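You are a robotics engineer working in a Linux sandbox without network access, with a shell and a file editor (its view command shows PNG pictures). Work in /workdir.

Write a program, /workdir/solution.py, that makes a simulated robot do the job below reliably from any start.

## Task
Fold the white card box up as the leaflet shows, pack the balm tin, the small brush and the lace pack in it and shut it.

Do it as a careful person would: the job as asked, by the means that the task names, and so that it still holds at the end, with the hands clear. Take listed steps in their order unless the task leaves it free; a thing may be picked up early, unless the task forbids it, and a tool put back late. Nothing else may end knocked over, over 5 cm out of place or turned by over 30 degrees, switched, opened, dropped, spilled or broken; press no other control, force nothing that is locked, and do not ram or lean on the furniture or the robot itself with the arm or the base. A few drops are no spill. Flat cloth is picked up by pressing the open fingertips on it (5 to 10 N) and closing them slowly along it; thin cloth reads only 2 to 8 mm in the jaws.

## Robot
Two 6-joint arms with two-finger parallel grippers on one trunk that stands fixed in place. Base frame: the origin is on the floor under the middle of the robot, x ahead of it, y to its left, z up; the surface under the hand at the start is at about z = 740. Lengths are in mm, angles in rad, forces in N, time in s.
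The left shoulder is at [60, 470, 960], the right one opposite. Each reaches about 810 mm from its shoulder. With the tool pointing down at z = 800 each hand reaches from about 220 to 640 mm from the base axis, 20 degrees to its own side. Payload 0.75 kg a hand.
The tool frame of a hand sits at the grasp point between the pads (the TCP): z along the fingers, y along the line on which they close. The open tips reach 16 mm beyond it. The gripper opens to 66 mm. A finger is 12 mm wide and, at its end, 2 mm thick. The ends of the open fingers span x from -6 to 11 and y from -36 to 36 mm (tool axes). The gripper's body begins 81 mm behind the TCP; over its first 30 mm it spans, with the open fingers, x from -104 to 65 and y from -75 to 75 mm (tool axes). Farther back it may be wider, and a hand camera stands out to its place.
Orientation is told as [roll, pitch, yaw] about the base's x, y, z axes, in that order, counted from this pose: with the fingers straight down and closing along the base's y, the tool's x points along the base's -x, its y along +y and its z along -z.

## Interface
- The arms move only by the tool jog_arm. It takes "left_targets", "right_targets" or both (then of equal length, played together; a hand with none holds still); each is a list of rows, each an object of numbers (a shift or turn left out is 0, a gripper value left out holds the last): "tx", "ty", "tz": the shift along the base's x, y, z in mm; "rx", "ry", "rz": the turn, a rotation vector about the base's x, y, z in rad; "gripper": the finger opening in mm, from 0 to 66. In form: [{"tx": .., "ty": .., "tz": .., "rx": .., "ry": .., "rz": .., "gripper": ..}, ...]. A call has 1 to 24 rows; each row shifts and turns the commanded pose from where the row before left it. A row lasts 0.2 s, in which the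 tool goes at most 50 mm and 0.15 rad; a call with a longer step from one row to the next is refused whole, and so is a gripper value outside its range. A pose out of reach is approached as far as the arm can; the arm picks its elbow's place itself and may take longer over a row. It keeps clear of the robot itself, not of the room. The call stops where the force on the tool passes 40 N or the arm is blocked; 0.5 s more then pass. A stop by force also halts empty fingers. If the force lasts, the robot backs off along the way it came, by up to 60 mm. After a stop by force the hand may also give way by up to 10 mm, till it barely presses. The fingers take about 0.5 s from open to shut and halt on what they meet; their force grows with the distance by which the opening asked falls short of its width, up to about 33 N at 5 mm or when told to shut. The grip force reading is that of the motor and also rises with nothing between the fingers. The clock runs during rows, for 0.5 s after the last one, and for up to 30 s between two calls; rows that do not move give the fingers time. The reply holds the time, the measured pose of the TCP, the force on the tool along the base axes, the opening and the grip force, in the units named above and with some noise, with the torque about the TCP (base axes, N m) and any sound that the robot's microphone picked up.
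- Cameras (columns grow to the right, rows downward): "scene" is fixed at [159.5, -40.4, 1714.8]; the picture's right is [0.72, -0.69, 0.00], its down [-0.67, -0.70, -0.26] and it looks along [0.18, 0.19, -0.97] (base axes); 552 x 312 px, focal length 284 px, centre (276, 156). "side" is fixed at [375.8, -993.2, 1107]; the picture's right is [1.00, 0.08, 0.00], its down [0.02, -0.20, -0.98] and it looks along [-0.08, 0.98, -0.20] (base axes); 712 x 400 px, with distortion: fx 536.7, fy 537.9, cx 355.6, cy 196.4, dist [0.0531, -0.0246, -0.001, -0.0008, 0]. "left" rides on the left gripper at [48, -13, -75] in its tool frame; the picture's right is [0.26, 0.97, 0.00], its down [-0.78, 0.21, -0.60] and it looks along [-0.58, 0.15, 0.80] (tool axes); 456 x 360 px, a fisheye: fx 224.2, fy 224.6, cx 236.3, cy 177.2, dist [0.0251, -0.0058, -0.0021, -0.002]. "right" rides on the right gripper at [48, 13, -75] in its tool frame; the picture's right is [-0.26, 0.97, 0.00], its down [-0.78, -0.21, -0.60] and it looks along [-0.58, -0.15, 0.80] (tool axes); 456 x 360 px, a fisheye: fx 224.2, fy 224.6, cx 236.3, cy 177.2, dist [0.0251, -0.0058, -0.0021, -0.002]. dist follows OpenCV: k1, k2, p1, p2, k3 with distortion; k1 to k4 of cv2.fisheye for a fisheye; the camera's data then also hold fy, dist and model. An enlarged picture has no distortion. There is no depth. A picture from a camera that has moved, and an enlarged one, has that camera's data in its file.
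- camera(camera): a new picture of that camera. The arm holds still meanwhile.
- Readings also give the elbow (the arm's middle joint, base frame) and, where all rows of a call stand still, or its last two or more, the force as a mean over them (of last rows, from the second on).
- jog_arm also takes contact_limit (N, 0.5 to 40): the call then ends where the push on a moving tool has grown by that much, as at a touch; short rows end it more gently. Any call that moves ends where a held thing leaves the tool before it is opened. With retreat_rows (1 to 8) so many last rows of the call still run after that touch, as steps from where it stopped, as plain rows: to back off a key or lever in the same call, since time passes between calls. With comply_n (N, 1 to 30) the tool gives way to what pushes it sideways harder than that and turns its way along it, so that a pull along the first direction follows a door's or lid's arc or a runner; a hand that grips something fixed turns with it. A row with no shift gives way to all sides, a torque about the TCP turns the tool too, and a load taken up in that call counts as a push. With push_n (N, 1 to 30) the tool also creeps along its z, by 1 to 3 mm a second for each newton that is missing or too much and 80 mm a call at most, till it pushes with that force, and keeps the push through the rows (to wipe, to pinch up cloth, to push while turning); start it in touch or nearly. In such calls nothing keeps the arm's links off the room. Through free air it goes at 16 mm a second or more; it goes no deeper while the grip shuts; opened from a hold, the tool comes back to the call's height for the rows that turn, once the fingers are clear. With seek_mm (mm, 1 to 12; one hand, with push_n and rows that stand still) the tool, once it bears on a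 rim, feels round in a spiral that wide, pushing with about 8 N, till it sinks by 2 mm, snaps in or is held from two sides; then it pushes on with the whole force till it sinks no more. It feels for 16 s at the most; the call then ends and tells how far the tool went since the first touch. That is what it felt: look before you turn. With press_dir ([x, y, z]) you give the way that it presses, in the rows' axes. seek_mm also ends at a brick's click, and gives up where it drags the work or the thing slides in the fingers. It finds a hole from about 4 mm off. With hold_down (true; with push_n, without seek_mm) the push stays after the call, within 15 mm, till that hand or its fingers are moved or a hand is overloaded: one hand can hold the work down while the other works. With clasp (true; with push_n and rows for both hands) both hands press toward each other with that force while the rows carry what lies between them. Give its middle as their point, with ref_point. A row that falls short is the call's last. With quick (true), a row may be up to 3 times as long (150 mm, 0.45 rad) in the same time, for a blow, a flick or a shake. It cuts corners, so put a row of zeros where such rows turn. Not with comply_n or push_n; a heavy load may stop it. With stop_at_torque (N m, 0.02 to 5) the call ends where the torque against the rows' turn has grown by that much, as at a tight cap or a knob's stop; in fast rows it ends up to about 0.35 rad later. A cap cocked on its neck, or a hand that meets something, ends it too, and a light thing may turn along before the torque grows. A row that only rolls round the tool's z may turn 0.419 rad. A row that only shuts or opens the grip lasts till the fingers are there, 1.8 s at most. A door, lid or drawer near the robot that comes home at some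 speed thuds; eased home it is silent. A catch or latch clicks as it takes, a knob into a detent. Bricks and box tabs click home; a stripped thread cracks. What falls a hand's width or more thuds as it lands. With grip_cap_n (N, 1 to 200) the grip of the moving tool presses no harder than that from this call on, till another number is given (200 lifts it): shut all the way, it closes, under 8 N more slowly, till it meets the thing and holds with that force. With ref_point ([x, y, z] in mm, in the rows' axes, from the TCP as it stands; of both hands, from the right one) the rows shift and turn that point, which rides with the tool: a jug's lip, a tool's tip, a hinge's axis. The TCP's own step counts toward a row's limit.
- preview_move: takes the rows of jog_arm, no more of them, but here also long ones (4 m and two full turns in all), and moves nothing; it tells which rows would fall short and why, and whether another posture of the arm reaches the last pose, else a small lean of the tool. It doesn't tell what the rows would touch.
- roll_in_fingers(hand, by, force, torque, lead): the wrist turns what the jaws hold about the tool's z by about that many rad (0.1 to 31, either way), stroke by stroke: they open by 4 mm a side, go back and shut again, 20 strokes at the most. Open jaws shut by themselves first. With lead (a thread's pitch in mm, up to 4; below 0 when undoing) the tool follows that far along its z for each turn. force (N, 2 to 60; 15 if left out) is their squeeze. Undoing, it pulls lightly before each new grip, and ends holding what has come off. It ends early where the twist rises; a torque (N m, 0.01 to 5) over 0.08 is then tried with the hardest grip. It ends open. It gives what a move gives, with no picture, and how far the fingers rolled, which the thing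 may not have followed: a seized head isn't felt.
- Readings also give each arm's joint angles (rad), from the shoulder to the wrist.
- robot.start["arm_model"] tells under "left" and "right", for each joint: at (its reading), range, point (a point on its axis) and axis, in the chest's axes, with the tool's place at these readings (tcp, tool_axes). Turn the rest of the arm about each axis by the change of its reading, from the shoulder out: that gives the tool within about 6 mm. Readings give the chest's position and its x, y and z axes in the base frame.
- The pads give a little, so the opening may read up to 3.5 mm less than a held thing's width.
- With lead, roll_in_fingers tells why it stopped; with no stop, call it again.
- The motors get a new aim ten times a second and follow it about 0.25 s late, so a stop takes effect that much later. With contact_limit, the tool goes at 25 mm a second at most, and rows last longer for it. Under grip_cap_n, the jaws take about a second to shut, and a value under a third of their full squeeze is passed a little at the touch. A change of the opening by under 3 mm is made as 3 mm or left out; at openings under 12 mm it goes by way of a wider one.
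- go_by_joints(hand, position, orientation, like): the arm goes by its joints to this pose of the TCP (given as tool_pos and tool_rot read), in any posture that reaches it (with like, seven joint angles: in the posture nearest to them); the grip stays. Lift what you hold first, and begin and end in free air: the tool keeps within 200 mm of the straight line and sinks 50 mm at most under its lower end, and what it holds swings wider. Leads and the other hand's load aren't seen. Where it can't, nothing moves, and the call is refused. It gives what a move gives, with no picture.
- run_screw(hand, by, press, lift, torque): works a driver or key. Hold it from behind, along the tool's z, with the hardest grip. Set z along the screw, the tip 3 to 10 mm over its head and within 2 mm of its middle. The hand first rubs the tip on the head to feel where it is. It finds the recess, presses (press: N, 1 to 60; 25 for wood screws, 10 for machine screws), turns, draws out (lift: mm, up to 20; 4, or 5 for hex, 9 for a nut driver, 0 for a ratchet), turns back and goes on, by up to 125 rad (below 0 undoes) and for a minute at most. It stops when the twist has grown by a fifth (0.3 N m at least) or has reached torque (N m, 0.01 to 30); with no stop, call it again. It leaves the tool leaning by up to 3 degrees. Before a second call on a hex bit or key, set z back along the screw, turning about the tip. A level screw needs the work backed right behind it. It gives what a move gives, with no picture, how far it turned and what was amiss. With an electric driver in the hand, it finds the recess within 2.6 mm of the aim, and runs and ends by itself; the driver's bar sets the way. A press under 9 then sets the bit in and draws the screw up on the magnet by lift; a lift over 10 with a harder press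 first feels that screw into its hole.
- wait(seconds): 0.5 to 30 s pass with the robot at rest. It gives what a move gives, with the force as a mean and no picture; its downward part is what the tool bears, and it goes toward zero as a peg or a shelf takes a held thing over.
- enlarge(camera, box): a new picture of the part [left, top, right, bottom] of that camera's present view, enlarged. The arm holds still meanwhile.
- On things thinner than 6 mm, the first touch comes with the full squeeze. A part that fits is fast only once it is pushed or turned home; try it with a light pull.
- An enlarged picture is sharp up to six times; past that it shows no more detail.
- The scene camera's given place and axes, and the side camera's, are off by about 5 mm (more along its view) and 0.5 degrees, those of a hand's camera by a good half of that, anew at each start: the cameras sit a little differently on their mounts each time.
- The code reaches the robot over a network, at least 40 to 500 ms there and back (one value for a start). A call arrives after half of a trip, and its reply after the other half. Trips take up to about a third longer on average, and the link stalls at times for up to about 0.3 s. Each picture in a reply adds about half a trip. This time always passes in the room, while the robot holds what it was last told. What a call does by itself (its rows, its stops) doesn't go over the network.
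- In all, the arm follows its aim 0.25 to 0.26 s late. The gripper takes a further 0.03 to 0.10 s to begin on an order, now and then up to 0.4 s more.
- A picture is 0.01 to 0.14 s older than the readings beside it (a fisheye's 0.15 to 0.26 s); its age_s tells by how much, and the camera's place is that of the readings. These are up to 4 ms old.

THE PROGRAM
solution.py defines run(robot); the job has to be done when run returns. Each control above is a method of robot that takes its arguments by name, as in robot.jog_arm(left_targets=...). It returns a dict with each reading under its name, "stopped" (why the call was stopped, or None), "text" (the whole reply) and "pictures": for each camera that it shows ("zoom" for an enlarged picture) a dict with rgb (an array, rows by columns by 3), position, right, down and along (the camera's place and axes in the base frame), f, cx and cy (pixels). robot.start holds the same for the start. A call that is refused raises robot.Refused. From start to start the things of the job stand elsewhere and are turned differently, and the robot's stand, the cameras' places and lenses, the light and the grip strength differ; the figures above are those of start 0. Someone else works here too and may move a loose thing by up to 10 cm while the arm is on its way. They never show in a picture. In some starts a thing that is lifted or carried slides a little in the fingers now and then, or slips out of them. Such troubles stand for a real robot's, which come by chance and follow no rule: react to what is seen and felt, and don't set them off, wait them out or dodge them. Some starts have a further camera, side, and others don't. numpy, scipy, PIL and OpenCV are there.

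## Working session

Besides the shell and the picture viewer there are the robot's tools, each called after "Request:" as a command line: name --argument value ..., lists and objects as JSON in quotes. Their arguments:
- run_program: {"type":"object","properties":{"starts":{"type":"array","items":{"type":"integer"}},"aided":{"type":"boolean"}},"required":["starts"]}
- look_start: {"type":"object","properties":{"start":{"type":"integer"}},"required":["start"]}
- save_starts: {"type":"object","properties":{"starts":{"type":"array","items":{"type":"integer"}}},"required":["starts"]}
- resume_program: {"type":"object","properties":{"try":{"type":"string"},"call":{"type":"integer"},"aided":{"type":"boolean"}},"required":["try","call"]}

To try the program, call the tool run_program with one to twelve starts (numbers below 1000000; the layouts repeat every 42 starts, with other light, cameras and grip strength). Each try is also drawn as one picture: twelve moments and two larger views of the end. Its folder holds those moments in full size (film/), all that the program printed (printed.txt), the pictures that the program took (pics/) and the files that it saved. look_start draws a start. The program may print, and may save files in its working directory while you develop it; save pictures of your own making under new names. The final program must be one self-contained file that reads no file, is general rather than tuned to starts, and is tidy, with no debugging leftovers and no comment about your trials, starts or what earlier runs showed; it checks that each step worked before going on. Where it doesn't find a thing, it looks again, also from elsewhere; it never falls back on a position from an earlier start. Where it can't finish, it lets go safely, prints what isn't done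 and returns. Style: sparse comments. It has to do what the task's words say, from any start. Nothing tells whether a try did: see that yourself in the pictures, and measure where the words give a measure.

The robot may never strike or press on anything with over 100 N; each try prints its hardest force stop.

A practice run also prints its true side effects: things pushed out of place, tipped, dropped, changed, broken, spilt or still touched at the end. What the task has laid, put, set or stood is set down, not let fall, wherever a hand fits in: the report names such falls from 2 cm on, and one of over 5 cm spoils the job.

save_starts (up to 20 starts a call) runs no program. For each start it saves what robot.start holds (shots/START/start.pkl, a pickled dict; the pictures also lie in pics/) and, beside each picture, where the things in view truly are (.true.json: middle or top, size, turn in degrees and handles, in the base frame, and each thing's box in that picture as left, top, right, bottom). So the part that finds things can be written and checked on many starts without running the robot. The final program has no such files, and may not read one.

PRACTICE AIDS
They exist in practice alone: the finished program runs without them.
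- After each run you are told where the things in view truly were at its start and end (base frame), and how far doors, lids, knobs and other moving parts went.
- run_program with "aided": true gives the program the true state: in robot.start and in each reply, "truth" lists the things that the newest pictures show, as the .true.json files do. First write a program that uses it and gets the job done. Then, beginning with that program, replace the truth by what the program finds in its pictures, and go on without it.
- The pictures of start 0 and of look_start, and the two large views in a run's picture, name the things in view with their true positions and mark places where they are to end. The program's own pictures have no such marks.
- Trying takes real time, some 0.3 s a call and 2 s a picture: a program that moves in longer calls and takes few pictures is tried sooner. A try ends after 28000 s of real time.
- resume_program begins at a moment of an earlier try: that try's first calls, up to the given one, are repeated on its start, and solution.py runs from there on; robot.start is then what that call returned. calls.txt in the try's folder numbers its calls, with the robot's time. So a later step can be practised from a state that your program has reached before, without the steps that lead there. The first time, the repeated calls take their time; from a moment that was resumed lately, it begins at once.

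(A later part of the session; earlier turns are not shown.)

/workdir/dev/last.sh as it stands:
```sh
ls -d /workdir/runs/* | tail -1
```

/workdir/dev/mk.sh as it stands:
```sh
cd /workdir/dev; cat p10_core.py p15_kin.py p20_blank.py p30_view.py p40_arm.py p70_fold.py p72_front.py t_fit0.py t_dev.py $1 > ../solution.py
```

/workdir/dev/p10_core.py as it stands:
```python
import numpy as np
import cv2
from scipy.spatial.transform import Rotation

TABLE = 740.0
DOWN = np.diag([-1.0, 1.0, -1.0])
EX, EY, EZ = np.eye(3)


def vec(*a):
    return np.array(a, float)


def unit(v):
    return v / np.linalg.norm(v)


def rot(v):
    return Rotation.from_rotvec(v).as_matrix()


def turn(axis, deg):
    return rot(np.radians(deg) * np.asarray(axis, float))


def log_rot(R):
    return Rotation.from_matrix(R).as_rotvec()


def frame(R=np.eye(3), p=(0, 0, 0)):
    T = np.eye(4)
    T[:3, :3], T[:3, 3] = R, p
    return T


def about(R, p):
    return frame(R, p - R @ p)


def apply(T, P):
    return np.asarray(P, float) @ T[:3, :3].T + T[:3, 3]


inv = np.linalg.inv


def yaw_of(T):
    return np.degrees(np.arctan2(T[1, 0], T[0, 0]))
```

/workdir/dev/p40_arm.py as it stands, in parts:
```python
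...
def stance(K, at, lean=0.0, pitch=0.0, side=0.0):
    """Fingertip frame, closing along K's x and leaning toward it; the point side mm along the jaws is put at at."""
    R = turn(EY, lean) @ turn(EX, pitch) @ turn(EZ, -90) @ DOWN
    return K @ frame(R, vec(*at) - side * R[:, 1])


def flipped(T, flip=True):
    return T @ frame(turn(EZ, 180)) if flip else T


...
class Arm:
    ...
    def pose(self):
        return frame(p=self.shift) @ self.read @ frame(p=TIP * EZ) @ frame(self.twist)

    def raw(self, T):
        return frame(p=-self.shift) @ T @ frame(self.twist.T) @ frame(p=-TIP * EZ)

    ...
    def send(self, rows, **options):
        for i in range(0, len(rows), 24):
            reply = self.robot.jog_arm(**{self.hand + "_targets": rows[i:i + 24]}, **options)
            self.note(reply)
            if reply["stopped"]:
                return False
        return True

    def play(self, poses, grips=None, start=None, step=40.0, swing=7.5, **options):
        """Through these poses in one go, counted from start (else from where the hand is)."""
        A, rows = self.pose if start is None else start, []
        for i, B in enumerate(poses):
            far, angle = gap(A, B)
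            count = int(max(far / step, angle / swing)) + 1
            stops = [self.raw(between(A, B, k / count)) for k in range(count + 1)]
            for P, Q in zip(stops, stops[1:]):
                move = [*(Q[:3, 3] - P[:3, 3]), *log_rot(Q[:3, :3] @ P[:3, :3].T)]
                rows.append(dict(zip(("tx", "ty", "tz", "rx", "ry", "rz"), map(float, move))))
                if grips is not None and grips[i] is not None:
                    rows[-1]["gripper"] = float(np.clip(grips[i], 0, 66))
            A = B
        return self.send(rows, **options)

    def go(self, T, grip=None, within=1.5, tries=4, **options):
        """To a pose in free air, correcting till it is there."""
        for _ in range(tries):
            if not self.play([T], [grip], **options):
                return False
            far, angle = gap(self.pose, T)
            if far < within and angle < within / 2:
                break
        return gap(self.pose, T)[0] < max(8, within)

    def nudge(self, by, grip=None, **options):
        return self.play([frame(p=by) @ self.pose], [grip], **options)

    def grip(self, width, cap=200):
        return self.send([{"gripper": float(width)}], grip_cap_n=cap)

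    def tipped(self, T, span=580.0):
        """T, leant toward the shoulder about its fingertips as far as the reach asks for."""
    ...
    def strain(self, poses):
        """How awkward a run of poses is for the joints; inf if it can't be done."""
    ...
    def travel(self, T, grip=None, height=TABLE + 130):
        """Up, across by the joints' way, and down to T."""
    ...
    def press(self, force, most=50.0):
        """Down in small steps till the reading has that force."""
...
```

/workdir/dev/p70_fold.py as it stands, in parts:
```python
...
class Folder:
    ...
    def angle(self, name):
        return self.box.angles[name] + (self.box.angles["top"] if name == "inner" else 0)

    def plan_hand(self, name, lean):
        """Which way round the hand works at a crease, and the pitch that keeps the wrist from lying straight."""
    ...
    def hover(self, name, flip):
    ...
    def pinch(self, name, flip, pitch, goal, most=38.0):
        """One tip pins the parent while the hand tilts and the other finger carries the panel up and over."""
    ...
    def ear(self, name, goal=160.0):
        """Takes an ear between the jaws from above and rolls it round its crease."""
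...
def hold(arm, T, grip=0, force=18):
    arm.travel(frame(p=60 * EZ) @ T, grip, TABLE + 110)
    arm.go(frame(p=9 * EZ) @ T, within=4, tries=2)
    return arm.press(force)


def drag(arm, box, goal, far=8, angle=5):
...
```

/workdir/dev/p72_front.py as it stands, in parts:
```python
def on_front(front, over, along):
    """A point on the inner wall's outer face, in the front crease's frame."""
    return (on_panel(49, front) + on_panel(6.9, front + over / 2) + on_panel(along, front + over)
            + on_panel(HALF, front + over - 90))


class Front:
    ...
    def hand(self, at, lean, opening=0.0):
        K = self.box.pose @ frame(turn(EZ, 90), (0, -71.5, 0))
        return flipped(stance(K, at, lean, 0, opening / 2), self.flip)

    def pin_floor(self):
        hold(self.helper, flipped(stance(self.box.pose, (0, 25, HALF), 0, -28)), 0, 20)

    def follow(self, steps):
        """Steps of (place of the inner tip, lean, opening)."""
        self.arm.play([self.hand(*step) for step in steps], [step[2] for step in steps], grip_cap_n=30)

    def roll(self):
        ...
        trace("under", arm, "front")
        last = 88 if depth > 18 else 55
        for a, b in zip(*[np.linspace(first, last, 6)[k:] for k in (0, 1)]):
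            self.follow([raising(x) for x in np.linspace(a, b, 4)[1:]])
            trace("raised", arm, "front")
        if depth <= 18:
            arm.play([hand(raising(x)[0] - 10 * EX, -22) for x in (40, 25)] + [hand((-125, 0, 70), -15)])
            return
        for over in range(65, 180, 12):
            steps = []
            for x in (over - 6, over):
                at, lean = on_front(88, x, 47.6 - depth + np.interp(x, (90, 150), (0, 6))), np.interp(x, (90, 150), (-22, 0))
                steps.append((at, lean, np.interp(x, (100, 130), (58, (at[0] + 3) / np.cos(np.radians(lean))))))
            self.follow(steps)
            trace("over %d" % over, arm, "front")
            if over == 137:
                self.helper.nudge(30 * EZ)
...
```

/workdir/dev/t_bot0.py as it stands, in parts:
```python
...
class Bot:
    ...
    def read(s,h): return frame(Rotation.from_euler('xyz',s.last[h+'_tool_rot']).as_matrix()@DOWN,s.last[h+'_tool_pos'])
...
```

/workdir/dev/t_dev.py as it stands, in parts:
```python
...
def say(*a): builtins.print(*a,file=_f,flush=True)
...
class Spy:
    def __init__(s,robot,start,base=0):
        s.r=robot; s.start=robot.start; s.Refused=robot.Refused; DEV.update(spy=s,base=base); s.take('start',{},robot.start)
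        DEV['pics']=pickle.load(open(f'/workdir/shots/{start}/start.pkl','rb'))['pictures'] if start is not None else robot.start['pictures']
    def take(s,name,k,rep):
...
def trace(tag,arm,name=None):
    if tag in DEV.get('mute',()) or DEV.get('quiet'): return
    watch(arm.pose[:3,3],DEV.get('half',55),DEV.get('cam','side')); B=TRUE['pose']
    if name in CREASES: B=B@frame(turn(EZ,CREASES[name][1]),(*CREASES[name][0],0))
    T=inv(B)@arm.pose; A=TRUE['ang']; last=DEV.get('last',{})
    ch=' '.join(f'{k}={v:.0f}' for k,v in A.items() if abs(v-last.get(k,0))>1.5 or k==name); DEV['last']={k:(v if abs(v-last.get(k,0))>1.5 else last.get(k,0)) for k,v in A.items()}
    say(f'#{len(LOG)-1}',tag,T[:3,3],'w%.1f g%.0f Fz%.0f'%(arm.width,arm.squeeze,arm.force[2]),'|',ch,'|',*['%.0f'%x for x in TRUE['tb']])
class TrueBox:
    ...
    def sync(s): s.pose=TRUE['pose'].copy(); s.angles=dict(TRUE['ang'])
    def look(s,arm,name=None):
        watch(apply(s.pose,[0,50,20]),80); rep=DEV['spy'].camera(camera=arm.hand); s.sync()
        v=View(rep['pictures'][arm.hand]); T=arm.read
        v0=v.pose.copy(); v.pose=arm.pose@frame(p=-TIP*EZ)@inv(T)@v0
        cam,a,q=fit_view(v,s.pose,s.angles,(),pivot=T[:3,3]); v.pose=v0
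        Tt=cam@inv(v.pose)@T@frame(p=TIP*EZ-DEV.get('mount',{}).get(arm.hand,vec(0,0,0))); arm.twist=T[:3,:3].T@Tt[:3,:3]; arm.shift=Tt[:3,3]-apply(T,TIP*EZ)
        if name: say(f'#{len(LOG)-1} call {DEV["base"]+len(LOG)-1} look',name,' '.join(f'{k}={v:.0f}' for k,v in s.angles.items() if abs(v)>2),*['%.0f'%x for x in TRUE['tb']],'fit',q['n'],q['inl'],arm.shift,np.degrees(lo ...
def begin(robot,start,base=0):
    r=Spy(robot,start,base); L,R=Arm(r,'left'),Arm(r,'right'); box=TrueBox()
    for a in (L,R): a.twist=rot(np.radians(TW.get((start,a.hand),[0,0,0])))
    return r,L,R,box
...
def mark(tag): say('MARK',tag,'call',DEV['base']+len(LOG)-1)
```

```bash
cd /workdir/dev; python3 - <<'EOF'
s=open('p72_front.py').read()
i=s.index('        for over in range(65, 180, 12):')
s=s[:i]+'''        return True

    def tip(self):
        """The inner fingertip in the front crease's frame."""
        K = self.box.pose @ frame(turn(EZ, 90), (0, -71.5, 0))
        return apply(inv(K) @ self.arm.pose, EY * self.arm.width / 2 * (-1 if self.flip else 1))

    def roll_over(self):
        arm = self.arm
        for over in range(62, 165, 10):
            at = on_front(88, over, np.interp(over, (60, 90), (28, 33)))
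            lean = np.interp(over, (120, 160), (-22, 0))
            opening = np.interp(over, (95, 120), (58, (at[0] + 3) / np.cos(np.radians(lean))))
            for _ in range(4):
                self.follow([(at, lean, opening)])
                trace("over %d" % over, arm, "front")
                if self.tip()[2] < at[2] + 4 or arm.force[2] > 28:
                    break
            if over == 122:
                self.helper.nudge(30 * EZ)
                self.helper.nudge(40 * EZ + 80 * self.box.pose[:3, 1])
        self.follow([((8.5, 0, 18), 0, 10)])
        trace("shut", arm, "front")
        arm.grip(0)
        trace("squeezed", arm, "front")
        arm.grip(30)
        trace("let go", arm, "front")
        arm.grip(66)
        arm.nudge(70 * EZ)


'''
open('p72_front.py','w').write(s)
EOF
cat > e27.py <<'EOF'
def run(robot):
    r,L,R,box=begin(robot,2,802)
    box.look(L,'L'); L.travel(flipped(stance(box.pose,(0,90,100)),True))
    F=Folder(L,box); DEV['mute']=['pressed','tilted','rolled','gripped','raised']
    for tag,s in (('L',1),('R',-1)):
        K=box.pose@frame(turn(EZ,90))
        R.travel(R.tipped(stance(K,(-160,-60*s,70),-28)),0); box.look(R,'R')
        hold(R,R.tipped(stance(K,(-160,-60*s,1.5),-28))); trace('held',R); box.look(L)
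        for name in ('fear'+tag,'bear'+tag):
            F.ear(name); box.look(L,name)
        R.nudge(60*EZ)
    mark('ears')
    R.travel(R.tipped(stance(box.pose,(0,-300,100))))
    flip,pitch=F.plan_hand('inner',36); say(flip,pitch)
    for k in range(5):
        F.hover('inner',flip)
        if F.angle('inner')>17: break
        F.pinch('inner',flip,pitch,90)
    drag(L,box,frame(turn(EZ,-3),(345,105,741.5)),12,8)
    F=Front(R,L,box); F.pin_floor()
    R.travel(F.hand((-113,0,60),-15),0); box.look(R,'R'); mark('pinned')
    for k in range(3):
        if F.roll(): break
        box.look(R,'R')
    mark('raised')
    F.roll_over(); box.look(R,'R'); mark('rolled')
EOF
sh mk.sh e27.py
```

```text
(no output)
```

Request:
resume_program --try "033_start2" --call 802 --aided true

```text
start 2: the program ran to its end; ended at 1160 s after 287 calls; force stops 0; side effects: none; picture: runs/035_start2/film.png
truly, at the start (base frame, mm): white card box middle [346.0, 146.0, 741.0], turned -12.0 degrees; balm tin middle [515.0, -39.0, 750.0], turned 98.0 degrees; white card box inside top [346.0, 147.0, 743.0], turned -12.0 degrees; small brush middle [373.0, -131.0, 750.0], turned 59.0 degrees; lace pack middle [507.0, -147.0, 749.0], turned -116.0 degrees; white card box right side middle [459.0, 121.0, 741.0], turned to 0.0 degrees (shut 90.0, open 0.0); white card box back wall middle [367.0, 240.0, 741.0], turned to -0.0 degrees (shut 90.0, open 0.0); white card box right back ear middle [480.0, 214.0, 741.0], turned to 0.0 degrees (shut 90.0, open 0.0); white card box front wall middle [325.0, 52.0, 741.0], turned to -0.0 degrees (shut 90.0, open 0.0); white card box right front ear middle [438.0, 25.0, 741.0], turned to -0.0 degrees (shut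 90.0, open 0.0); white card box wall top middle [319.0, 24.0, 741.0], turned to -0.0 degrees (shut 90.0, open 0.0); white card box left side middle [233.0, 171.0, 741.0], turned to 0.0 degrees (shut 90.0, open 0.0); white card box left back ear middle [253.0, 264.0, 741.0], turned to 0.0 degrees (shut 90.0, open 0.0); white card box lid middle [386.0, 329.0, 741.0], turned to -0.0 degrees (shut 90.0, open 0.0); white card box inner wall middle [313.0, -2.0, 741.0], turned to -0.0 degrees (shut 90.0, open 0.0); white card box right lid wing middle [490.0, 309.0, 741.0], turned to 0.0 degrees (shut 90.0, open 0.0)
truly, at the end (base frame, mm): white card box middle [354.0, 94.0, 742.0], turned -8.0 degrees; balm tin middle [515.0, -39.0, 750.0], turned 98.0 degrees; white card box inside top [354.0, 96.0, 743.0], turned -8.0 degrees; small brush middle [373.0, -131.0, 750.0], turned 59.0 degrees; lace pack middle [507.0, -147.0, 749.0], turned -116.0 degrees; white card box inner wall middle [342.0, 14.0, 798.0], turned to 72.5 degrees (shut 90.0, open 0.0); white card box wall top middle [339.0, -7.0, 784.0], turned to 28.2 degrees (shut 90.0, open 0.0); white card box front wall middle [341.0, 9.0, 761.0], turned to 52.0 degrees (shut 90.0, open 0.0); white card box back wall middle [367.0, 190.0, 742.0], turned to -0.0 degrees (shut 90.0, open 0.0); white card box left front ear middle [281.0, 34.0, 767.0], turned to 85.5 degrees (shut 90.0, open 0.0); white card box left back ear middle [299.0, 177.0, 767.0], turned to 77.7 degrees (shut 90.0, open 0.0); white card box right front ear middle [409.0, 13.0, 770.0], turned to 81.7 degrees (shut 90.0, open 0.0); white card box right back ear middle [431.0, 158.0, 769.0], turned to 78.9 degrees (shut 90.0, open 0.0);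 white card box lid middle [380.0, 280.0, 742.0], turned to 0.0 degrees (shut 90.0, open 0.0); white card box left side middle [262.0, 108.0, 766.0], turned to 87.6 degrees (shut 90.0, open 0.0); white card box right side middle [447.0, 81.0, 766.0], turned to 82.6 degrees (shut 90.0, open 0.0)
truly, parts that move: white card box right side turns from 90 (shut) to 0 (open) degrees: 0 at the start, 0 to 90.9 on the way, 82.6 at the end; white card box back wall turns from 90 (shut) to 0 (open) degrees: -0 at the start, -0.8 to 0.7 on the way, -0 at the end; white card box right back ear turns from 90 (shut) to 0 (open) degrees: 0 at the start, -2.7 to 152.7 on the way, 78.9 at the end; white card box front wall turns from 90 (shut) to 0 (open) degrees: -0 at the start, -2.5 to 92.1 on the way, 52 at the end; white card box right front ear turns from 90 (shut) to 0 (open) degrees: -0 at the start, -2.5 to 151.1 on the way, 81.7 at the end; white card box wall top turns from 90 (shut) to 0 (open) degrees: -0 at the start, -0.9 to 57.7 on the way, 28.2 at the end; white card box left side turns from 90 (shut) to 0 (open) degrees: 0 at the start, 0 to 90.7 on the way, 87.6 at the end; white card box left back ear turns from 90 (shut) to 0 (open) degrees: 0 at the start, -12.1 to 147.4 on the way, 77.7 at the end
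```

```bash
cd /workdir/dev; cat $(sh last.sh)/out.txt | cut -c1-170
```

```text
#3 call 805 look L sideR=82 sideL=88 fearL=-12 bearL=-12 392 182 742 -8 0 fit 98 96 [-0.9 -3.3  0.5] [ 0.3  0.3 -4.1]
#11 call 813 look R sideR=82 sideL=88 fearL=-12 bearL=-12 392 182 742 -8 0 fit 161 155 [ 1.2  3.  -6.1] [ 1.3 -1.  -1.1]
#29 held [  60.1 -160.8   -1.6] w0.0 g20 Fz18 | sideR=81 sideL=88 fearL=-12 bearL=-12 | 395 188 742 -8 0
fearL [np.float64(0.8578468820626184), inf]
#49 call 851 look fearL sideR=81 sideL=88 fearL=78 bearL=-12 393 194 742 -7 0 fit 220 208 [-3.5 -2.5  1.1] [-0.3 -0.  -4.7]
bearL [inf, np.float64(0.8589727489506838)]
#67 call 869 look bearL sideR=81 sideL=88 fearL=78 bearL=78 391 193 742 -7 0 fit 230 221 [-3.1 -1.6  0.8] [ 0.1 -0.2 -4. ]
#74 call 876 look R sideR=81 sideL=88 fearL=78 bearL=78 391 190 742 -7 0 fit 201 195 [ 0.1  3.2 -5.1] [ 0.8 -0.9 -1.2]
#91 held [ -60.8 -158.7   -1.4] w0.0 g20 Fz20 | fearL=78 bearL=78 | 394 196 742 -7 0
fearR [inf, np.float64(2.040323434999883)]
#113 call 915 look fearR sideR=80 fearR=80 sideL=88 fearL=78 bearL=78 398 197 742 -8 0 fit 181 168 [-3.1 -1.   1.5] [ 0.2 -0.1 -4.3]
bearR [np.float64(0.8842960826487528), inf]
#130 call 932 look bearR sideR=83 fearR=79 bearR=80 sideL=88 fearL=78 bearL=78 402 196 742 -9 0 fit 138 136 [-2.6 -1.1  1.2] [ 0.1 -0.  -4.3]
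MARK ears call 933
False 0
#139 call 941 look inner sideR=83 fearR=79 bearR=80 sideL=88 fearL=78 bearL=78 400 192 742 -9 0 fit 143 138 [-2.1 -1.7  1.7] [ 0.3 -0.2 -4.5]
#155 peak [-18.8  -1.9  19.9] w49.0 g8 Fz13 | top=12 inner=33 fearR=79 bearR=80 | 401 188 741 -9 0
#161 call 963 look inner inner=11 sideR=83 fearR=79 bearR=80 sideL=88 fearL=78 bearL=78 400 194 742 -9 0 fit 142 136 [-3.2 -1.2  1.4] [ 0.3 -0.1 -4.2]
#184 peak [-18.8  -1.8  19.4] w47.6 g7 Fz16 | top=8 inner=43 | 403 191 742 -9 0
#190 call 992 look inner inner=21 sideR=83 fearR=79 bearR=80 sideL=88 fearL=78 bearL=78 402 200 742 -9 0 fit 141 133 [-4.2 -0.6  1.3] [ 0.4 -0.1 -3.8]
#209 call 1011 look drag inner=21 sideR=82 fearR=79 bearR=79 sideL=88 fearL=77 bearL=78 347 102 742 -8 0 fit 154 138 [-0.8  1.5  1.3] [-0.1  0.1 -4.1]
#226 call 1028 look R inner=21 sideR=82 fearR=79 bearR=79 sideL=88 fearL=77 bearL=78 350 98 741 -8 0 fit 99 95 [ 1.1  2.5 -4.6] [ 1.  -1.7 -0.7]
MARK pinned call 1028
#232 under [-102.5   -0.5    0.9] w0.0 g20 Fz5 | front=0 top=-1 inner=17 | 351 97 741 -8 0
#240 call 1042 look R front=18 inner=26 sideR=81 fearR=80 bearR=79 sideL=82 fearL=78 bearL=78 354 98 741 -8 0 fit 83 82 [-0.2  2.3 -4.5] [ 1.2 -1.9 -0.3]
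#246 under [-85.8  -2.4  33.3] w0.0 g20 Fz4 | front=13 top=4 inner=36 sideL=82 | 354 98 741 -8 0
MARK raised call 1053
#253 over 62 [-0.1 -0.4 61.1] w58.4 g0 Fz4 | front=91 top=9 inner=47 sideR=78 fearR=92 sideL=80 fearL=91 | 354 98 741 -8 0
#255 over 72 [ 2.3 -0.3 57.1] w58.7 g1 Fz5 | front=91 top=11 inner=53 | 354 98 741 -8 0
#257 over 82 [ 6.  -0.5 49.6] w58.7 g0 Fz6 | front=91 top=14 inner=64 fearL=93 | 354 98 741 -8 0
#259 over 92 [ 8.2 -0.5 43.5] w58.2 g0 Fz6 | front=92 inner=74 fearR=99 fearL=101 | 354 98 741 -8 0
#261 over 102 [12.3 -0.6 41.8] w52.9 g0 Fz8 | front=92 inner=79 fearR=97 fearL=98 | 354 98 741 -8 0
#263 over 112 [16.3 -0.9 40.2] w46.7 g0 Fz13 | front=92 inner=84 | 354 98 741 -8 0
#265 over 112 [17.1 -0.8 37.8] w46.9 g0 Fz15 | front=91 inner=87 sideR=80 | 354 98 741 -8 0
#267 over 122 [15.7 -0.5 28.5] w39.6 g2 Fz11 | front=91 inner=106 sideR=82 fearR=91 sideL=82 fearL=91 | 354 98 741 -8 0
#271 over 132 [14.8  1.7 24.9] w35.2 g3 Fz9 | front=90 inner=114 | 354 97 741 -8 0
#273 over 142 [12.9  1.3 23.6] w31.3 g4 Fz8 | front=90 top=20 inner=117 sideR=84 sideL=84 | 353 98 741 -8 0
#275 over 152 [10.9  1.9 22.6] w26.2 g5 Fz7 | front=90 top=26 inner=119 | 353 98 741 -8 0
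#277 over 162 [ 8.   3.4 19.7] w18.6 g22 Fz12 | front=90 top=34 inner=125 sideR=87 sideL=87 | 354 98 741 -8 0
#279 shut [ 5.5  3.4 15.2] w14.0 g29 Fz10 | front=90 top=45 | 354 97 742 -8 0
#281 squeezed [ 2.2  3.3 13.3] w8.1 g29 Fz6 | front=91 top=58 inner=122 | 354 98 743 -8 1
#283 let go [ 7.3  4.  13.5] w30.1 g0 Fz1 | front=89 top=45 inner=111 fearR=90 fearL=90 | 354 93 742 -8 0
#287 call 1089 look R front=52 top=28 inner=72 sideR=83 fearR=82 bearR=79 sideL=88 fearL=86 bearL=78 354 94 742 -8 0 fit 54 54 [ 5.1 -0.3 -7.5] [ 0.7 -3.4  0.4]
MARK rolled call 1089
```

```bash
cd /workdir/dev; cat > e28.py <<'EOF'
def run(robot):
    r,L,R,box=begin(robot,2,1082)
    DEV['half']=35
    trace('start',R,'front')
    for k in range(8):
        R.send([{'tz':-2.0}]); trace('down',R,'front'); say(TRUE['ang']['top'],TRUE['ang']['inner'],R.force)
        if R.force[2]>30: break
    R.grip(0,12); trace('cap12',R,'front')
    for k in range(3):
        R.send([{'tz':-1.5}]); trace('down',R,'front'); say(TRUE['ang']['top'],TRUE['ang']['inner'],R.force)
        if R.force[2]>32: break
    R.grip(30); trace('let go',R,'front')
    R.grip(66); R.nudge(70*EZ); box.look(R,'R')
EOF
sh mk.sh e28.py
```

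```text
(no output)
```

Request:
resume_program --try "035_start2" --call 1082 --aided true

```text
start 2: the program ran to its end; ended at 1176 s after 32 calls; force stops 0; side effects: none; picture: runs/036_start2/film.png
truly, at the start (base frame, mm): white card box middle [346.0, 146.0, 741.0], turned -12.0 degrees; balm tin middle [515.0, -39.0, 750.0], turned 98.0 degrees; white card box inside top [346.0, 147.0, 743.0], turned -12.0 degrees; small brush middle [373.0, -131.0, 750.0], turned 59.0 degrees; lace pack middle [507.0, -147.0, 749.0], turned -116.0 degrees; white card box right side middle [459.0, 121.0, 741.0], turned to 0.0 degrees (shut 90.0, open 0.0); white card box back wall middle [367.0, 240.0, 741.0], turned to -0.0 degrees (shut 90.0, open 0.0); white card box right back ear middle [480.0, 214.0, 741.0], turned to 0.0 degrees (shut 90.0, open 0.0); white card box front wall middle [325.0, 52.0, 741.0], turned to -0.0 degrees (shut 90.0, open 0.0); white card box right front ear middle [438.0, 25.0, 741.0], turned to -0.0 degrees (shut 90.0, open 0.0); white card box wall top middle [319.0, 24.0, 741.0], turned to -0.0 degrees (shut 90.0, open 0.0); white card box left side middle [233.0, 171.0, 741.0], turned to 0.0 degrees (shut 90.0, open 0.0); white card box left back ear middle [253.0, 264.0, 741.0], turned to 0.0 degrees (shut 90.0, open 0.0); white card box lid middle [386.0, 329.0, 741.0], turned to -0.0 degrees (shut 90.0, open 0.0); white card box inner wall middle [313.0, -2.0, 741.0], turned to -0.0 degrees (shut 90.0, open 0.0); white card box right lid wing middle [490.0, 309.0, 741.0], turned to 0.0 degrees (shut 90.0, open 0.0)
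truly, at the end (base frame, mm): white card box middle [355.0, 95.0, 741.0], turned -8.0 degrees; balm tin middle [515.0, -39.0, 750.0], turned 98.0 degrees; white card box inside top [355.0, 97.0, 743.0], turned -8.0 degrees; small brush middle [373.0, -131.0, 750.0], turned 59.0 degrees; lace pack middle [507.0, -147.0, 749.0], turned -116.0 degrees; white card box inner wall middle [343.0, 16.0, 796.0], turned to 72.6 degrees (shut 90.0, open 0.0); white card box wall top middle [340.0, -6.0, 784.0], turned to 33.3 degrees (shut 90.0, open 0.0); white card box front wall middle [342.0, 9.0, 761.0], turned to 52.0 degrees (shut 90.0, open 0.0); white card box left front ear middle [282.0, 34.0, 767.0], turned to 85.7 degrees (shut 90.0, open 0.0); white card box right front ear middle [410.0, 14.0, 770.0], turned to 81.7 degrees (shut 90.0, open 0.0); white card box back wall middle [368.0, 190.0, 741.0], turned to -0.0 degrees (shut 90.0, open 0.0); white card box left back ear middle [300.0, 178.0, 767.0], turned to 77.7 degrees (shut 90.0, open 0.0); white card box right back ear middle [432.0, 158.0, 769.0], turned to 78.9 degrees (shut 90.0, open 0.0); white card box lid middle [381.0, 280.0, 742.0], turned to 0.0 degrees (shut 90.0, open 0.0); white card box left side middle [263.0, 108.0, 766.0], turned to 87.8 degrees (shut 90.0, open 0.0); white card box right side middle [448.0, 82.0, 766.0], turned to 82.6 degrees (shut 90.0, open 0.0)
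truly, parts that move: white card box right side turns from 90 (shut) to 0 (open) degrees: 0 at the start, 0 to 90.9 on the way, 82.6 at the end; white card box back wall turns from 90 (shut) to 0 (open) degrees: -0 at the start, -0.8 to 0.7 on the way, -0 at the end; white card box right back ear turns from 90 (shut) to 0 (open) degrees: 0 at the start, -2.7 to 152.7 on the way, 78.9 at the end; white card box front wall turns from 90 (shut) to 0 (open) degrees: -0 at the start, -2.5 to 92.1 on the way, 52 at the end; white card box right front ear turns from 90 (shut) to 0 (open) degrees: -0 at the start, -2.5 to 151.1 on the way, 81.7 at the end; white card box wall top turns from 90 (shut) to 0 (open) degrees: -0 at the start, -0.9 to 60.7 on the way, 33.3 at the end; white card box left side turns from 90 (shut) to 0 (open) degrees: 0 at the start, 0 to 90.7 on the way, 87.8 at the end; white card box left back ear turns from 90 (shut) to 0 (open) degrees: 0 at the start, -12.1 to 147.4 on the way, 77.7 at the end
```

```bash
cd /workdir/dev; cat $(sh last.sh)/out.txt | cut -c1-170
```

```text
#2 start [ 0.1  2.7 17.8] w8.1 g28 Fz5 | front=91 top=58 inner=121 sideR=88 fearR=90 bearR=79 sideL=88 fearL=90 bearL=78 | 354 98 743 -8 1
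#4 down [ 0.1  2.7 17.8] w8.1 g29 Fz7 | front=91 | 354 98 743 -8 1
58.3 121.0 [-4.3 -6.4  7. ]
#6 down [ 0.1  2.6 17.7] w8.1 g29 Fz10 | front=90 | 354 98 742 -8 1
58.5 120.9 [-5.3 -7.4 10.4]
#8 down [ 0.3  2.5 17.6] w8.1 g29 Fz13 | front=90 | 354 98 742 -8 1
58.7 120.7 [-0.8 -0.5 12.8]
#10 down [ 0.4  2.5 17.6] w8.1 g28 Fz15 | front=90 | 354 98 742 -8 1
58.8 120.5 [-3.4 -4.2 14.9]
#12 down [ 0.7  2.4 17.6] w8.1 g28 Fz17 | front=90 | 354 98 742 -8 0
59.0 120.4 [-4.7 -7.4 16.6]
#14 down [-0.2  3.  17.4] w8.1 g28 Fz21 | front=90 | 355 99 742 -8 0
59.1 120.3 [-3.2 -6.5 20.9]
#16 down [-0.1  3.  17.4] w8.1 g29 Fz20 | front=90 | 355 99 742 -8 0
59.2 120.2 [ -5.8 -10.9  20.5]
#18 down [ 0.1  2.3 17.3] w8.1 g28 Fz23 | front=90 | 355 100 742 -8 0
59.3 120.1 [-4.  -7.2 22.9]
#20 cap12 [ 0.2  1.7 12.8] w8.5 g11 Fz16 | front=90 top=60 inner=119 | 355 100 742 -8 0
#22 down [ 0.4  2.6 12.2] w8.7 g11 Fz18 | front=90 | 356 100 742 -8 0
60.5 119.0 [-2.2 -2.7 18.4]
#24 down [ 0.5  2.4 10.7] w9.0 g11 Fz17 | front=90 | 356 100 742 -8 0
60.6 118.9 [-2.7 -4.  17.3]
#26 down [0.4 2.1 9. ] w9.2 g12 Fz18 | front=90 | 356 100 742 -8 0
60.7 118.8 [ -5.6 -10.5  18.2]
#28 let go [10.3  1.6  8.3] w29.9 g1 Fz-0 | front=88 top=46 inner=106 | 354 90 742 -8 0
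#32 call 1114 look R front=52 top=33 inner=73 sideR=83 fearR=82 bearR=79 sideL=88 fearL=86 bearL=78 355 95 741 -8 0 fit 45 45 [ 3.5  0.6 -5.3] [ 0.5 -2.9  0.2]
```

```bash
cd /workdir/dev; cat > e29.py <<'EOF'
def st(): A=TRUE['ang']; say('   ',*['%s %.1f'%(k,A[k]) for k in ('front','top','inner','sideL','sideR','fearL','fearR')])
def run(robot):
    r,L,R,box=begin(robot,2,1082)
    DEV['half']=35
    R.send([{'tz':-3.0}])
    R.grip(0,9); trace('cap9',R,'front'); st()
    L.shift=vec(-1,1,1.5); box.sync()
    def hand(at): return flipped(stance(box.pose,at,-35),True)
    say([L.strain([flipped(stance(box.pose,(-72,-68,55),-35),f)]) for f in (False,True)])
    L.go(hand((-150,20,110)),0,4); L.go(hand((-110,-68,90)),0,4); trace('near',L)
    L.go(hand((-74,-68,62)),0,2); trace('above',L); mark('above')
    for f in (8,14,20,26,32,36):
        L.press(f,20); trace('press',L); st()
    L.nudge(vec(-20,0,40))
    R.grip(30); trace('let go',R,'front'); st()
    R.grip(66); R.nudge(70*EZ); box.look(R,'R')
EOF
sh mk.sh e29.py
```

```text
(no output)
```

Request:
resume_program --try "035_start2" --call 1082 --aided true

```text
start 2: the program ran to its end; ended at 1231 s after 87 calls; force stops 0; side effects: none; picture: runs/037_start2/film.png
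truly, at the start (base frame, mm): white card box middle [346.0, 146.0, 741.0], turned -12.0 degrees; balm tin middle [515.0, -39.0, 750.0], turned 98.0 degrees; white card box inside top [346.0, 147.0, 743.0], turned -12.0 degrees; small brush middle [373.0, -131.0, 750.0], turned 59.0 degrees; lace pack middle [507.0, -147.0, 749.0], turned -116.0 degrees; white card box right side middle [459.0, 121.0, 741.0], turned to 0.0 degrees (shut 90.0, open 0.0); white card box back wall middle [367.0, 240.0, 741.0], turned to -0.0 degrees (shut 90.0, open 0.0); white card box right back ear middle [480.0, 214.0, 741.0], turned to 0.0 degrees (shut 90.0, open 0.0); white card box front wall middle [325.0, 52.0, 741.0], turned to -0.0 degrees (shut 90.0, open 0.0); white card box right front ear middle [438.0, 25.0, 741.0], turned to -0.0 degrees (shut 90.0, open 0.0); white card box wall top middle [319.0, 24.0, 741.0], turned to -0.0 degrees (shut 90.0, open 0.0); white card box left side middle [233.0, 171.0, 741.0], turned to 0.0 degrees (shut 90.0, open 0.0); white card box left back ear middle [253.0, 264.0, 741.0], turned to 0.0 degrees (shut 90.0, open 0.0); white card box lid middle [386.0, 329.0, 741.0], turned to -0.0 degrees (shut 90.0, open 0.0); white card box inner wall middle [313.0, -2.0, 741.0], turned to -0.0 degrees (shut 90.0, open 0.0); white card box right lid wing middle [490.0, 309.0, 741.0], turned to 0.0 degrees (shut 90.0, open 0.0)
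truly, at the end (base frame, mm): white card box middle [358.0, 92.0, 742.0], turned -8.0 degrees; balm tin middle [515.0, -39.0, 750.0], turned 98.0 degrees; white card box inside top [358.0, 94.0, 743.0], turned -8.0 degrees; small brush middle [373.0, -131.0, 750.0], turned 59.0 degrees; lace pack middle [507.0, -147.0, 749.0], turned -116.0 degrees; white card box inner wall middle [347.0, 13.0, 796.0], turned to 72.6 degrees (shut 90.0, open 0.0); white card box wall top middle [344.0, -9.0, 784.0], turned to 33.7 degrees (shut 90.0, open 0.0); white card box front wall middle [346.0, 6.0, 761.0], turned to 51.9 degrees (shut 90.0, open 0.0); white card box left side middle [266.0, 105.0, 766.0], turned to 87.8 degrees (shut 90.0, open 0.0); white card box left front ear middle [286.0, 31.0, 767.0], turned to 85.7 degrees (shut 90.0, open 0.0); white card box right front ear middle [413.0, 12.0, 770.0], turned to 81.7 degrees (shut 90.0, open 0.0); white card box left back ear middle [303.0, 174.0, 767.0], turned to 77.7 degrees (shut 90.0, open 0.0); white card box right side middle [452.0, 80.0, 766.0], turned to 82.6 degrees (shut 90.0, open 0.0); white card box right back ear middle [435.0, 156.0, 769.0], turned to 78.9 degrees (shut 90.0, open 0.0); white card box back wall middle [371.0, 188.0, 742.0], turned to -0.0 degrees (shut 90.0, open 0.0); white card box left lid wing middle [279.0, 295.0, 742.0], turned to 0.2 degrees (shut 90.0, open 0.0)
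truly, parts that move: white card box right side turns from 90 (shut) to 0 (open) degrees: 0 at the start, 0 to 88 on the way, 82.6 at the end; white card box back wall turns from 90 (shut) to 0 (open) degrees: -0 at the start, -0.8 to 0.1 on the way, -0 at the end; white card box right back ear turns from 90 (shut) to 0 (open) degrees: 0 at the start, 0 to 79 on the way, 78.9 at the end; white card box front wall turns from 90 (shut) to 0 (open) degrees: -0 at the start, -0 to 90.6 on the way, 51.9 at the end; white card box right front ear turns from 90 (shut) to 0 (open) degrees: -0 at the start, -0 to 90 on the way, 81.7 at the end; white card box wall top turns from 90 (shut) to 0 (open) degrees: -0 at the start, -0 to 60.7 on the way, 33.7 at the end; white card box left side turns from 90 (shut) to 0 (open) degrees: 0 at the start, 0 to 91.9 on the way, 87.8 at the end; white card box left back ear turns from 90 (shut) to 0 (open) degrees: 0 at the start, 0 to 77.8 on the way, 77.7 at the end
```

```bash
cd /workdir/dev; cat $(sh last.sh)/out.txt | cut -c1-170
```

```text
#4 cap9 [ 0.5  2.6 17.6] w8.5 g10 Fz9 | front=90 top=60 inner=120 sideR=88 fearR=90 bearR=79 sideL=88 fearL=90 bearL=78 | 354 98 742 -8 0
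    front 90.5 top 59.5 inner 119.9 sideL 87.8 sideR 87.8 fearL 90.0 fearR 90.0
[0.0, np.float64(2.4427796428649886)]
#13 near [-107.1   23.8  108. ] w0.7 g0 Fz-0 |  | 354 98 742 -8 0
#18 above [-97.3   5.9 101. ] w0.7 g0 Fz1 |  | 354 98 742 -8 0
MARK above call 1100
#35 press [-96.1   2.1  87.3] w0.7 g0 Fz2 |  | 355 98 742 -8 0
    front 90.5 top 60.4 inner 119.1 sideL 88.0 sideR 88.0 fearL 90.0 fearR 90.0
#44 press [-94.4   0.8  69.6] w0.7 g0 Fz3 |  | 355 98 742 -8 0
    front 90.5 top 60.4 inner 119.0 sideL 88.0 sideR 88.0 fearL 90.0 fearR 90.0
#51 press [-93.6   3.4  52.8] w0.7 g0 Fz4 |  | 355 98 742 -8 0
    front 90.5 top 60.4 inner 119.0 sideL 88.0 sideR 88.0 fearL 90.0 fearR 90.0
#62 press [-92.9   2.   50. ] w0.0 g22 Fz25 |  | 357 96 741 -8 0
    front 90.5 top 60.6 inner 118.9 sideL 89.1 sideR 88.0 fearL 90.0 fearR 90.0
#73 press [-91.8   1.7  50.1] w0.0 g23 Fz23 | sideL=91 | 358 96 741 -8 0
    front 90.5 top 60.6 inner 118.8 sideL 90.9 sideR 88.0 fearL 90.0 fearR 90.0
#80 press [-90.5   2.7  50.1] w0.0 g22 Fz21 |  | 358 96 741 -7 0
    front 90.5 top 60.7 inner 118.8 sideL 91.9 sideR 88.0 fearL 90.0 fearR 90.0
#83 let go [ 9.2  3.6 17.3] w29.7 g0 Fz1 | front=88 top=47 inner=104 | 357 87 741 -7 0
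    front 88.0 top 47.4 inner 104.3 sideL 91.4 sideR 87.8 fearL 89.5 fearR 89.4
#87 call 1169 look R front=52 top=34 inner=73 sideR=83 fearR=82 bearR=79 sideL=88 fearL=86 bearL=78 358 92 742 -8 0 fit 59 58 [ 4.8  0.3 -6.9] [ 0.6 -3.1  0.6]
```

```bash
cd /workdir/dev; cat > e30.py <<'EOF'
def rows_to(arm,poses):
    out=[]; P=arm.read
    for T in poses:
        Q=arm.raw(T); out.append(dict(zip(("tx","ty","tz","rx","ry","rz"),map(float,[*(Q[:3,3]-P[:3,3]),*log_rot(Q[:3,:3]@P[:3,:3].T)])))); P=Q
    return out
def run(robot):
    r,L,R,box=begin(robot,2,1082)
    L.shift=vec(-1,1,1.5); box.sync()
    say(apply(inv(box.pose),L.pose[:3,3]), (inv(box.pose)@L.pose)[:3,:3])
    first=True
    for yaw in (0,45,90,-45,-90):
      for ly in (20,35,50):
        for lx in (0,15):
            T=box.pose@frame(turn(EY,-lx)@turn(EX,-ly)@turn(EZ,yaw+90)@DOWN,(-76,-66,54))
            s=L.strain([T])
            if s>5: say(yaw,ly,lx,'strain',s); continue
            rep=r.preview_move(left_targets=rows_to(L,[frame(p=box.pose[:3,:3]@vec(-10,d,d/3))@T for d in (100,60,40,20)]+[T]))
            if first: say({k:v for k,v in rep.items() if k not in('truth','pictures')}); first=False
            say(yaw,ly,lx,'%.1f'%s,rep['text'][:230].replace('\n',' '))
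EOF
sh mk.sh e30.py
```

```text
(no output)
```

Request:
resume_program --try "035_start2" --call 1082 --aided true

```text
start 2: the program ran to its end; ended at 1161 s after 30 calls; force stops 0; side effects: kit box front is still touched; kit box inner is still touched; picture: runs/038_start2/film.png
truly, at the start (base frame, mm): white card box middle [346.0, 146.0, 741.0], turned -12.0 degrees; balm tin middle [515.0, -39.0, 750.0], turned 98.0 degrees; white card box inside top [346.0, 147.0, 743.0], turned -12.0 degrees; small brush middle [373.0, -131.0, 750.0], turned 59.0 degrees; lace pack middle [507.0, -147.0, 749.0], turned -116.0 degrees; white card box right side middle [459.0, 121.0, 741.0], turned to 0.0 degrees (shut 90.0, open 0.0); white card box back wall middle [367.0, 240.0, 741.0], turned to -0.0 degrees (shut 90.0, open 0.0); white card box right back ear middle [480.0, 214.0, 741.0], turned to 0.0 degrees (shut 90.0, open 0.0); white card box front wall middle [325.0, 52.0, 741.0], turned to -0.0 degrees (shut 90.0, open 0.0); white card box right front ear middle [438.0, 25.0, 741.0], turned to -0.0 degrees (shut 90.0, open 0.0); white card box wall top middle [319.0, 24.0, 741.0], turned to -0.0 degrees (shut 90.0, open 0.0); white card box left side middle [233.0, 171.0, 741.0], turned to 0.0 degrees (shut 90.0, open 0.0); white card box left back ear middle [253.0, 264.0, 741.0], turned to 0.0 degrees (shut 90.0, open 0.0); white card box lid middle [386.0, 329.0, 741.0], turned to -0.0 degrees (shut 90.0, open 0.0); white card box inner wall middle [313.0, -2.0, 741.0], turned to -0.0 degrees (shut 90.0, open 0.0); white card box right lid wing middle [490.0, 309.0, 741.0], turned to 0.0 degrees (shut 90.0, open 0.0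)
truly, at the end (base frame, mm): white card box middle [354.0, 98.0, 742.0], turned -8.0 degrees; balm tin middle [515.0, -39.0, 750.0], turned 98.0 degrees; white card box inside top [355.0, 100.0, 744.0], turned -8.0 degrees; small brush middle [373.0, -131.0, 750.0], turned 59.0 degrees; lace pack middle [507.0, -147.0, 749.0], turned -116.0 degrees; white card box inner wall middle [345.0, 33.0, 770.0], turned to 120.7 degrees (shut 90.0, open 0.0); white card box front wall middle [344.0, 27.0, 766.0], turned to 90.5 degrees (shut 90.0, open 0.0); white card box wall top middle [345.0, 30.0, 792.0], turned to 58.6 degrees (shut 90.0, open 0.0); white card box left front ear middle [282.0, 39.0, 767.0], turned to 90.0 degrees (shut 90.0, open 0.0); white card box right front ear middle [407.0, 21.0, 767.0], turned to 90.0 degrees (shut 90.0, open 0.0); white card box back wall middle [368.0, 193.0, 743.0], turned to -0.8 degrees (shut 90.0, open 0.0); white card box left back ear middle [300.0, 180.0, 769.0], turned to 77.8 degrees (shut 90.0, open 0.0); white card box right back ear middle [430.0, 161.0, 769.0], turned to 79.0 degrees (shut 90.0, open 0.0); white card box lid middle [381.0, 283.0, 743.0], turned to 0.0 degrees (shut 90.0, open 0.0); white card box left side middle [263.0, 111.0, 767.0], turned to 87.8 degrees (shut 90.0, open 0.0); white card box right side middle [446.0, 84.0, 767.0], turned to 87.8 degrees (shut 90.0, open 0.0)
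truly, parts that move: white card box right side turns from 90 (shut) to 0 (open) degrees: 0 at the start, 0 to 87.8 on the way, 87.8 at the end; white card box back wall turns from 90 (shut) to 0 (open) degrees: -0 at the start, -0.8 to -0 on the way, -0.8 at the end; white card box right back ear turns from 90 (shut) to 0 (open) degrees: 0 at the start, 0 to 79 on the way, 79 at the end; white card box front wall turns from 90 (shut) to 0 (open) degrees: -0 at the start, -0 to 90.6 on the way, 90.5 at the end; white card box right front ear turns from 90 (shut) to 0 (open) degrees: -0 at the start, -0 to 90 on the way, 90 at the end; white card box wall top turns from 90 (shut) to 0 (open) degrees: -0 at the start, -0 to 58.6 on the way, 58.6 at the end; white card box left side turns from 90 (shut) to 0 (open) degrees: 0 at the start, 0 to 87.8 on the way, 87.8 at the end; white card box left back ear turns from 90 (shut) to 0 (open) degrees: 0 at the start, 0 to 77.8 on the way, 77.8 at the end
```

```bash
cd /workdir/dev; cat $(sh last.sh)/out.txt | cut -c1-600
```

```text
[ -9.3 105.9  60.7] [[ 0.  -1.  -0. ]
 [-0.9 -0.  -0.5]
 [ 0.5  0.  -0.9]]
{'stopped': None, 'text': 'left hand would fall short: row 5 (row 5: the arm would meet the other arm; short by 23.0 mm and 0.0 rad; no clear posture reaches the last pose from here; it does with the tool turned by [-0.052, -0.244, 0.087] rad about the base axes)', 'left hand would fall short': 'row 5 (row 5: the arm would meet the other arm; short by 23.0 mm and 0.0 rad; no clear posture reaches the last pose from here; it does with the tool turned by [-0.052, -0.244, 0.087] rad about the base axes)'}
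0 20 0 0.0 left hand would fall short: row 5 (row 5: the arm would meet the other arm; short by 23.0 mm and 0.0 rad; no clear posture reaches the last pose from here; it does with the tool turned by [-0.052, -0.244, 0.087] rad about the base
0 20 15 0.6 every row is in reach
0 35 0 0.0 every row is in reach
0 35 15 2.0 every row is in reach
0 50 0 0.0 every row is in reach
0 50 15 0.0 every row is in reach
45 20 0 1.4 every row is in reach
45 20 15 strain inf
45 35 0 0.0 every row is in reach
45 35 15 1.9 every row is in reach
45 50 0 0.0 every row is in reach
45 50 15 0.0 every row is in reach
90 20 0 0.0 left hand would fall short: row 1, 2, 3, 4, 5 (row 1: joint 6 at its end (1 is at the shoulder); short by 19.0 mm and 0.262 rad; another posture of the arm reaches the last pose)
90 20 15 0.8 left hand would fall short: row 1, 2, 3, 4, 5 (row 1: joint 6 at its end (1 is at the shoulder); short by 20.0 mm and 0.244 rad; another posture of the arm reaches the last pose)
90 35 0 2.0 every row is in reach
90 35 15 1.8 every row is in reach
90 50 0 0.0 every row is in reach
90 50 15 0.0 left hand would fall short: row 4, 5 (row 4: the arm would meet the robot's body; short by 12.0 mm and 0.0 rad; no clear posture reaches the last pose from here; it does with the tool turned by [0.244, -0.052, 0.087] rad about the
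-45 20 0 0.0 left hand would fall short: row 5 (row 5: the arm would meet the other arm; short by 25.0 mm and 0.0 rad; no clear posture reaches the last pose from here; it does with the tool turned by [-0.227, -0.122, 0.052] rad about the base
-45 20 15 0.6 every row is in reach
-45 35 0 0.0 left hand would fall short: row 5 (row 5: the arm would meet the other arm; short by 7.0 mm and 0.0 rad; no clear posture reaches the last pose from here; it does with the tool turned by [-0.209, -0.105, 0.105] rad about the base 
-45 35 15 2.1 every row is in reach
-45 50 0 0.0 every row is in reach
-45 50 15 0.0 every row is in reach
-90 20 0 0.0 left hand would fall short: row 4, 5 (row 4: the arm would meet the other arm; short by 5.0 mm and 0.0 rad; no clear posture reaches the last pose from here; it does with the tool turned by [-0.262, 0.052, 0.0] rad about the base 
-90 20 15 0.7 left hand would fall short: row 5 (row 5: the arm would meet the other arm; short by 20.0 mm and 0.0 rad; no clear posture reaches the last pose from here; it does with the tool turned by [0.122, -0.209, 0.105] rad about the base 
-90 35 0 0.0 every row is in reach
-90 35 15 2.1 every row is in reach
-90 50 0 0.0 every row is in reach
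-90 50 15 0.0 every row is in reach
```

```bash
cd /workdir/dev; cat > e29.py <<'EOF'
def st(): A=TRUE['ang']; say('   ',*['%s %.1f'%(k,A[k]) for k in ('front','top','inner','sideL','sideR','fearL','fearR')])
def run(robot):
    r,L,R,box=begin(robot,2,1082)
    DEV['half']=35
    R.send([{'tz':-3.0}])
    R.grip(0,9); trace('cap9',R,'front'); st()
    L.shift=vec(-1,1,1.5); box.sync()
    def hand(at): return flipped(stance(box.pose,at,0,-35),True)
    L.go(hand((-85,40,90)),0,4); L.go(hand((-80,-40,75)),0,4); trace('near',L)
    L.go(hand((-76,-66,62)),0,2); trace('above',L); mark('above')
    for f in (8,14,20,26,32,36):
        L.press(f,20); trace('press',L); st()
    L.nudge(vec(-10,30,30))
    R.grip(30); trace('let go',R,'front'); st()
    R.grip(66); R.nudge(70*EZ); box.look(R,'R')
EOF
sh mk.sh e29.py
```

```text
(no output)
```

Request:
resume_program --try "035_start2" --call 1082 --aided true

```text
start 2: the program ran to its end; ended at 1206 s after 61 calls; force stops 1, the hardest at 40 N; side effects: none; picture: runs/039_start2/film.png
truly, at the start (base frame, mm): white card box middle [346.0, 146.0, 741.0], turned -12.0 degrees; balm tin middle [515.0, -39.0, 750.0], turned 98.0 degrees; white card box inside top [346.0, 147.0, 743.0], turned -12.0 degrees; small brush middle [373.0, -131.0, 750.0], turned 59.0 degrees; lace pack middle [507.0, -147.0, 749.0], turned -116.0 degrees; white card box right side middle [459.0, 121.0, 741.0], turned to 0.0 degrees (shut 90.0, open 0.0); white card box back wall middle [367.0, 240.0, 741.0], turned to -0.0 degrees (shut 90.0, open 0.0); white card box right back ear middle [480.0, 214.0, 741.0], turned to 0.0 degrees (shut 90.0, open 0.0); white card box front wall middle [325.0,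 52.0, 741.0], turned to -0.0 degrees (shut 90.0, open 0.0); white card box right front ear middle [438.0, 25.0, 741.0], turned to -0.0 degrees (shut 90.0, open 0.0); white card box wall top middle [319.0, 24.0, 741.0], turned to -0.0 degrees (shut 90.0, open 0.0); white card box left side middle [233.0, 171.0, 741.0], turned to 0.0 degrees (shut 90.0, open 0.0); white card box left back ear middle [253.0, 264.0, 741.0], turned to 0.0 degrees (shut 90.0, open 0.0); white card box lid middle [386.0, 329.0, 741.0], turned to -0.0 degrees (shut 90.0, open 0.0); white card box inner wall middle [313.0, -2.0, 741.0], turned to -0.0 degrees (shut 90.0, open 0.0); white card box right lid wing middle [490.0, 309.0, 741.0], turned to 0.0 degrees (shut 90.0, open 0.0)
truly, at the end (base frame, mm): white card box middle [364.0, 80.0, 742.0], turned -8.0 degrees; balm tin middle [515.0, -39.0, 750.0], turned 98.0 degrees; white card box inside top [365.0, 81.0, 743.0], turned -8.0 degrees; small brush middle [373.0, -131.0, 750.0], turned 59.0 degrees; lace pack middle [507.0, -147.0, 749.0], turned -116.0 degrees; white card box inner wall middle [353.0, 1.0, 796.0], turned to 72.6 degrees (shut 90.0, open 0.0); white card box wall top middle [350.0, -21.0, 784.0], turned to 34.1 degrees (shut 90.0, open 0.0); white card box left side middle [273.0, 93.0, 766.0], turned to 87.8 degrees (shut 90.0, open 0.0); white card box front wall middle [352.0, -6.0, 761.0], turned to 51.9 degrees (shut 90.0, open 0.0); white card box left front ear middle [292.0, 19.0, 767.0], turned to 85.7 degrees (shut 90.0, open 0.0); white card box right front ear middle [420.0, -1.0, 770.0], turned to 81.7 degrees (shut 90.0, open 0.0); white card box left back ear middle [310.0, 162.0, 767.0], turned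 to 77.5 degrees (shut 90.0, open 0.0); white card box right side middle [458.0, 66.0, 766.0], turned to 82.7 degrees (shut 90.0, open 0.0); white card box back wall middle [378.0, 175.0, 741.0], turned to -0.0 degrees (shut 90.0, open 0.0); white card box right back ear middle [442.0, 143.0, 769.0], turned to 78.7 degrees (shut 90.0, open 0.0); white card box left lid wing middle [287.0, 283.0, 742.0], turned to 0.3 degrees (shut 90.0, open 0.0)
truly, parts that move: white card box right side turns from 90 (shut) to 0 (open) degrees: 0 at the start, 0 to 88 on the way, 82.7 at the end; white card box back wall turns from 90 (shut) to 0 (open) degrees: -0 at the start, -0.8 to -0 on the way, -0 at the end; white card box right back ear turns from 90 (shut) to 0 (open) degrees: 0 at the start, 0 to 79 on the way, 78.7 at the end; white card box front wall turns from 90 (shut) to 0 (open) degrees: -0 at the start, -0 to 90.6 on the way, 51.9 at the end; white card box right front ear turns from 90 (shut) to 0 (open) degrees: -0 at the start, -0 to 90 on the way, 81.7 at the end; white card box wall top turns from 90 (shut) to 0 (open) degrees: -0 at the start, -0 to 61.1 on the way, 34.1 at the end; white card box left side turns from 90 (shut) to 0 (open) degrees: 0 at the start, 0 to 88 on the way, 87.8 at the end; white card box left back ear turns from 90 (shut) to 0 (open) degrees: 0 at the start, 0 to 77.8 on the way, 77.5 at the end
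```

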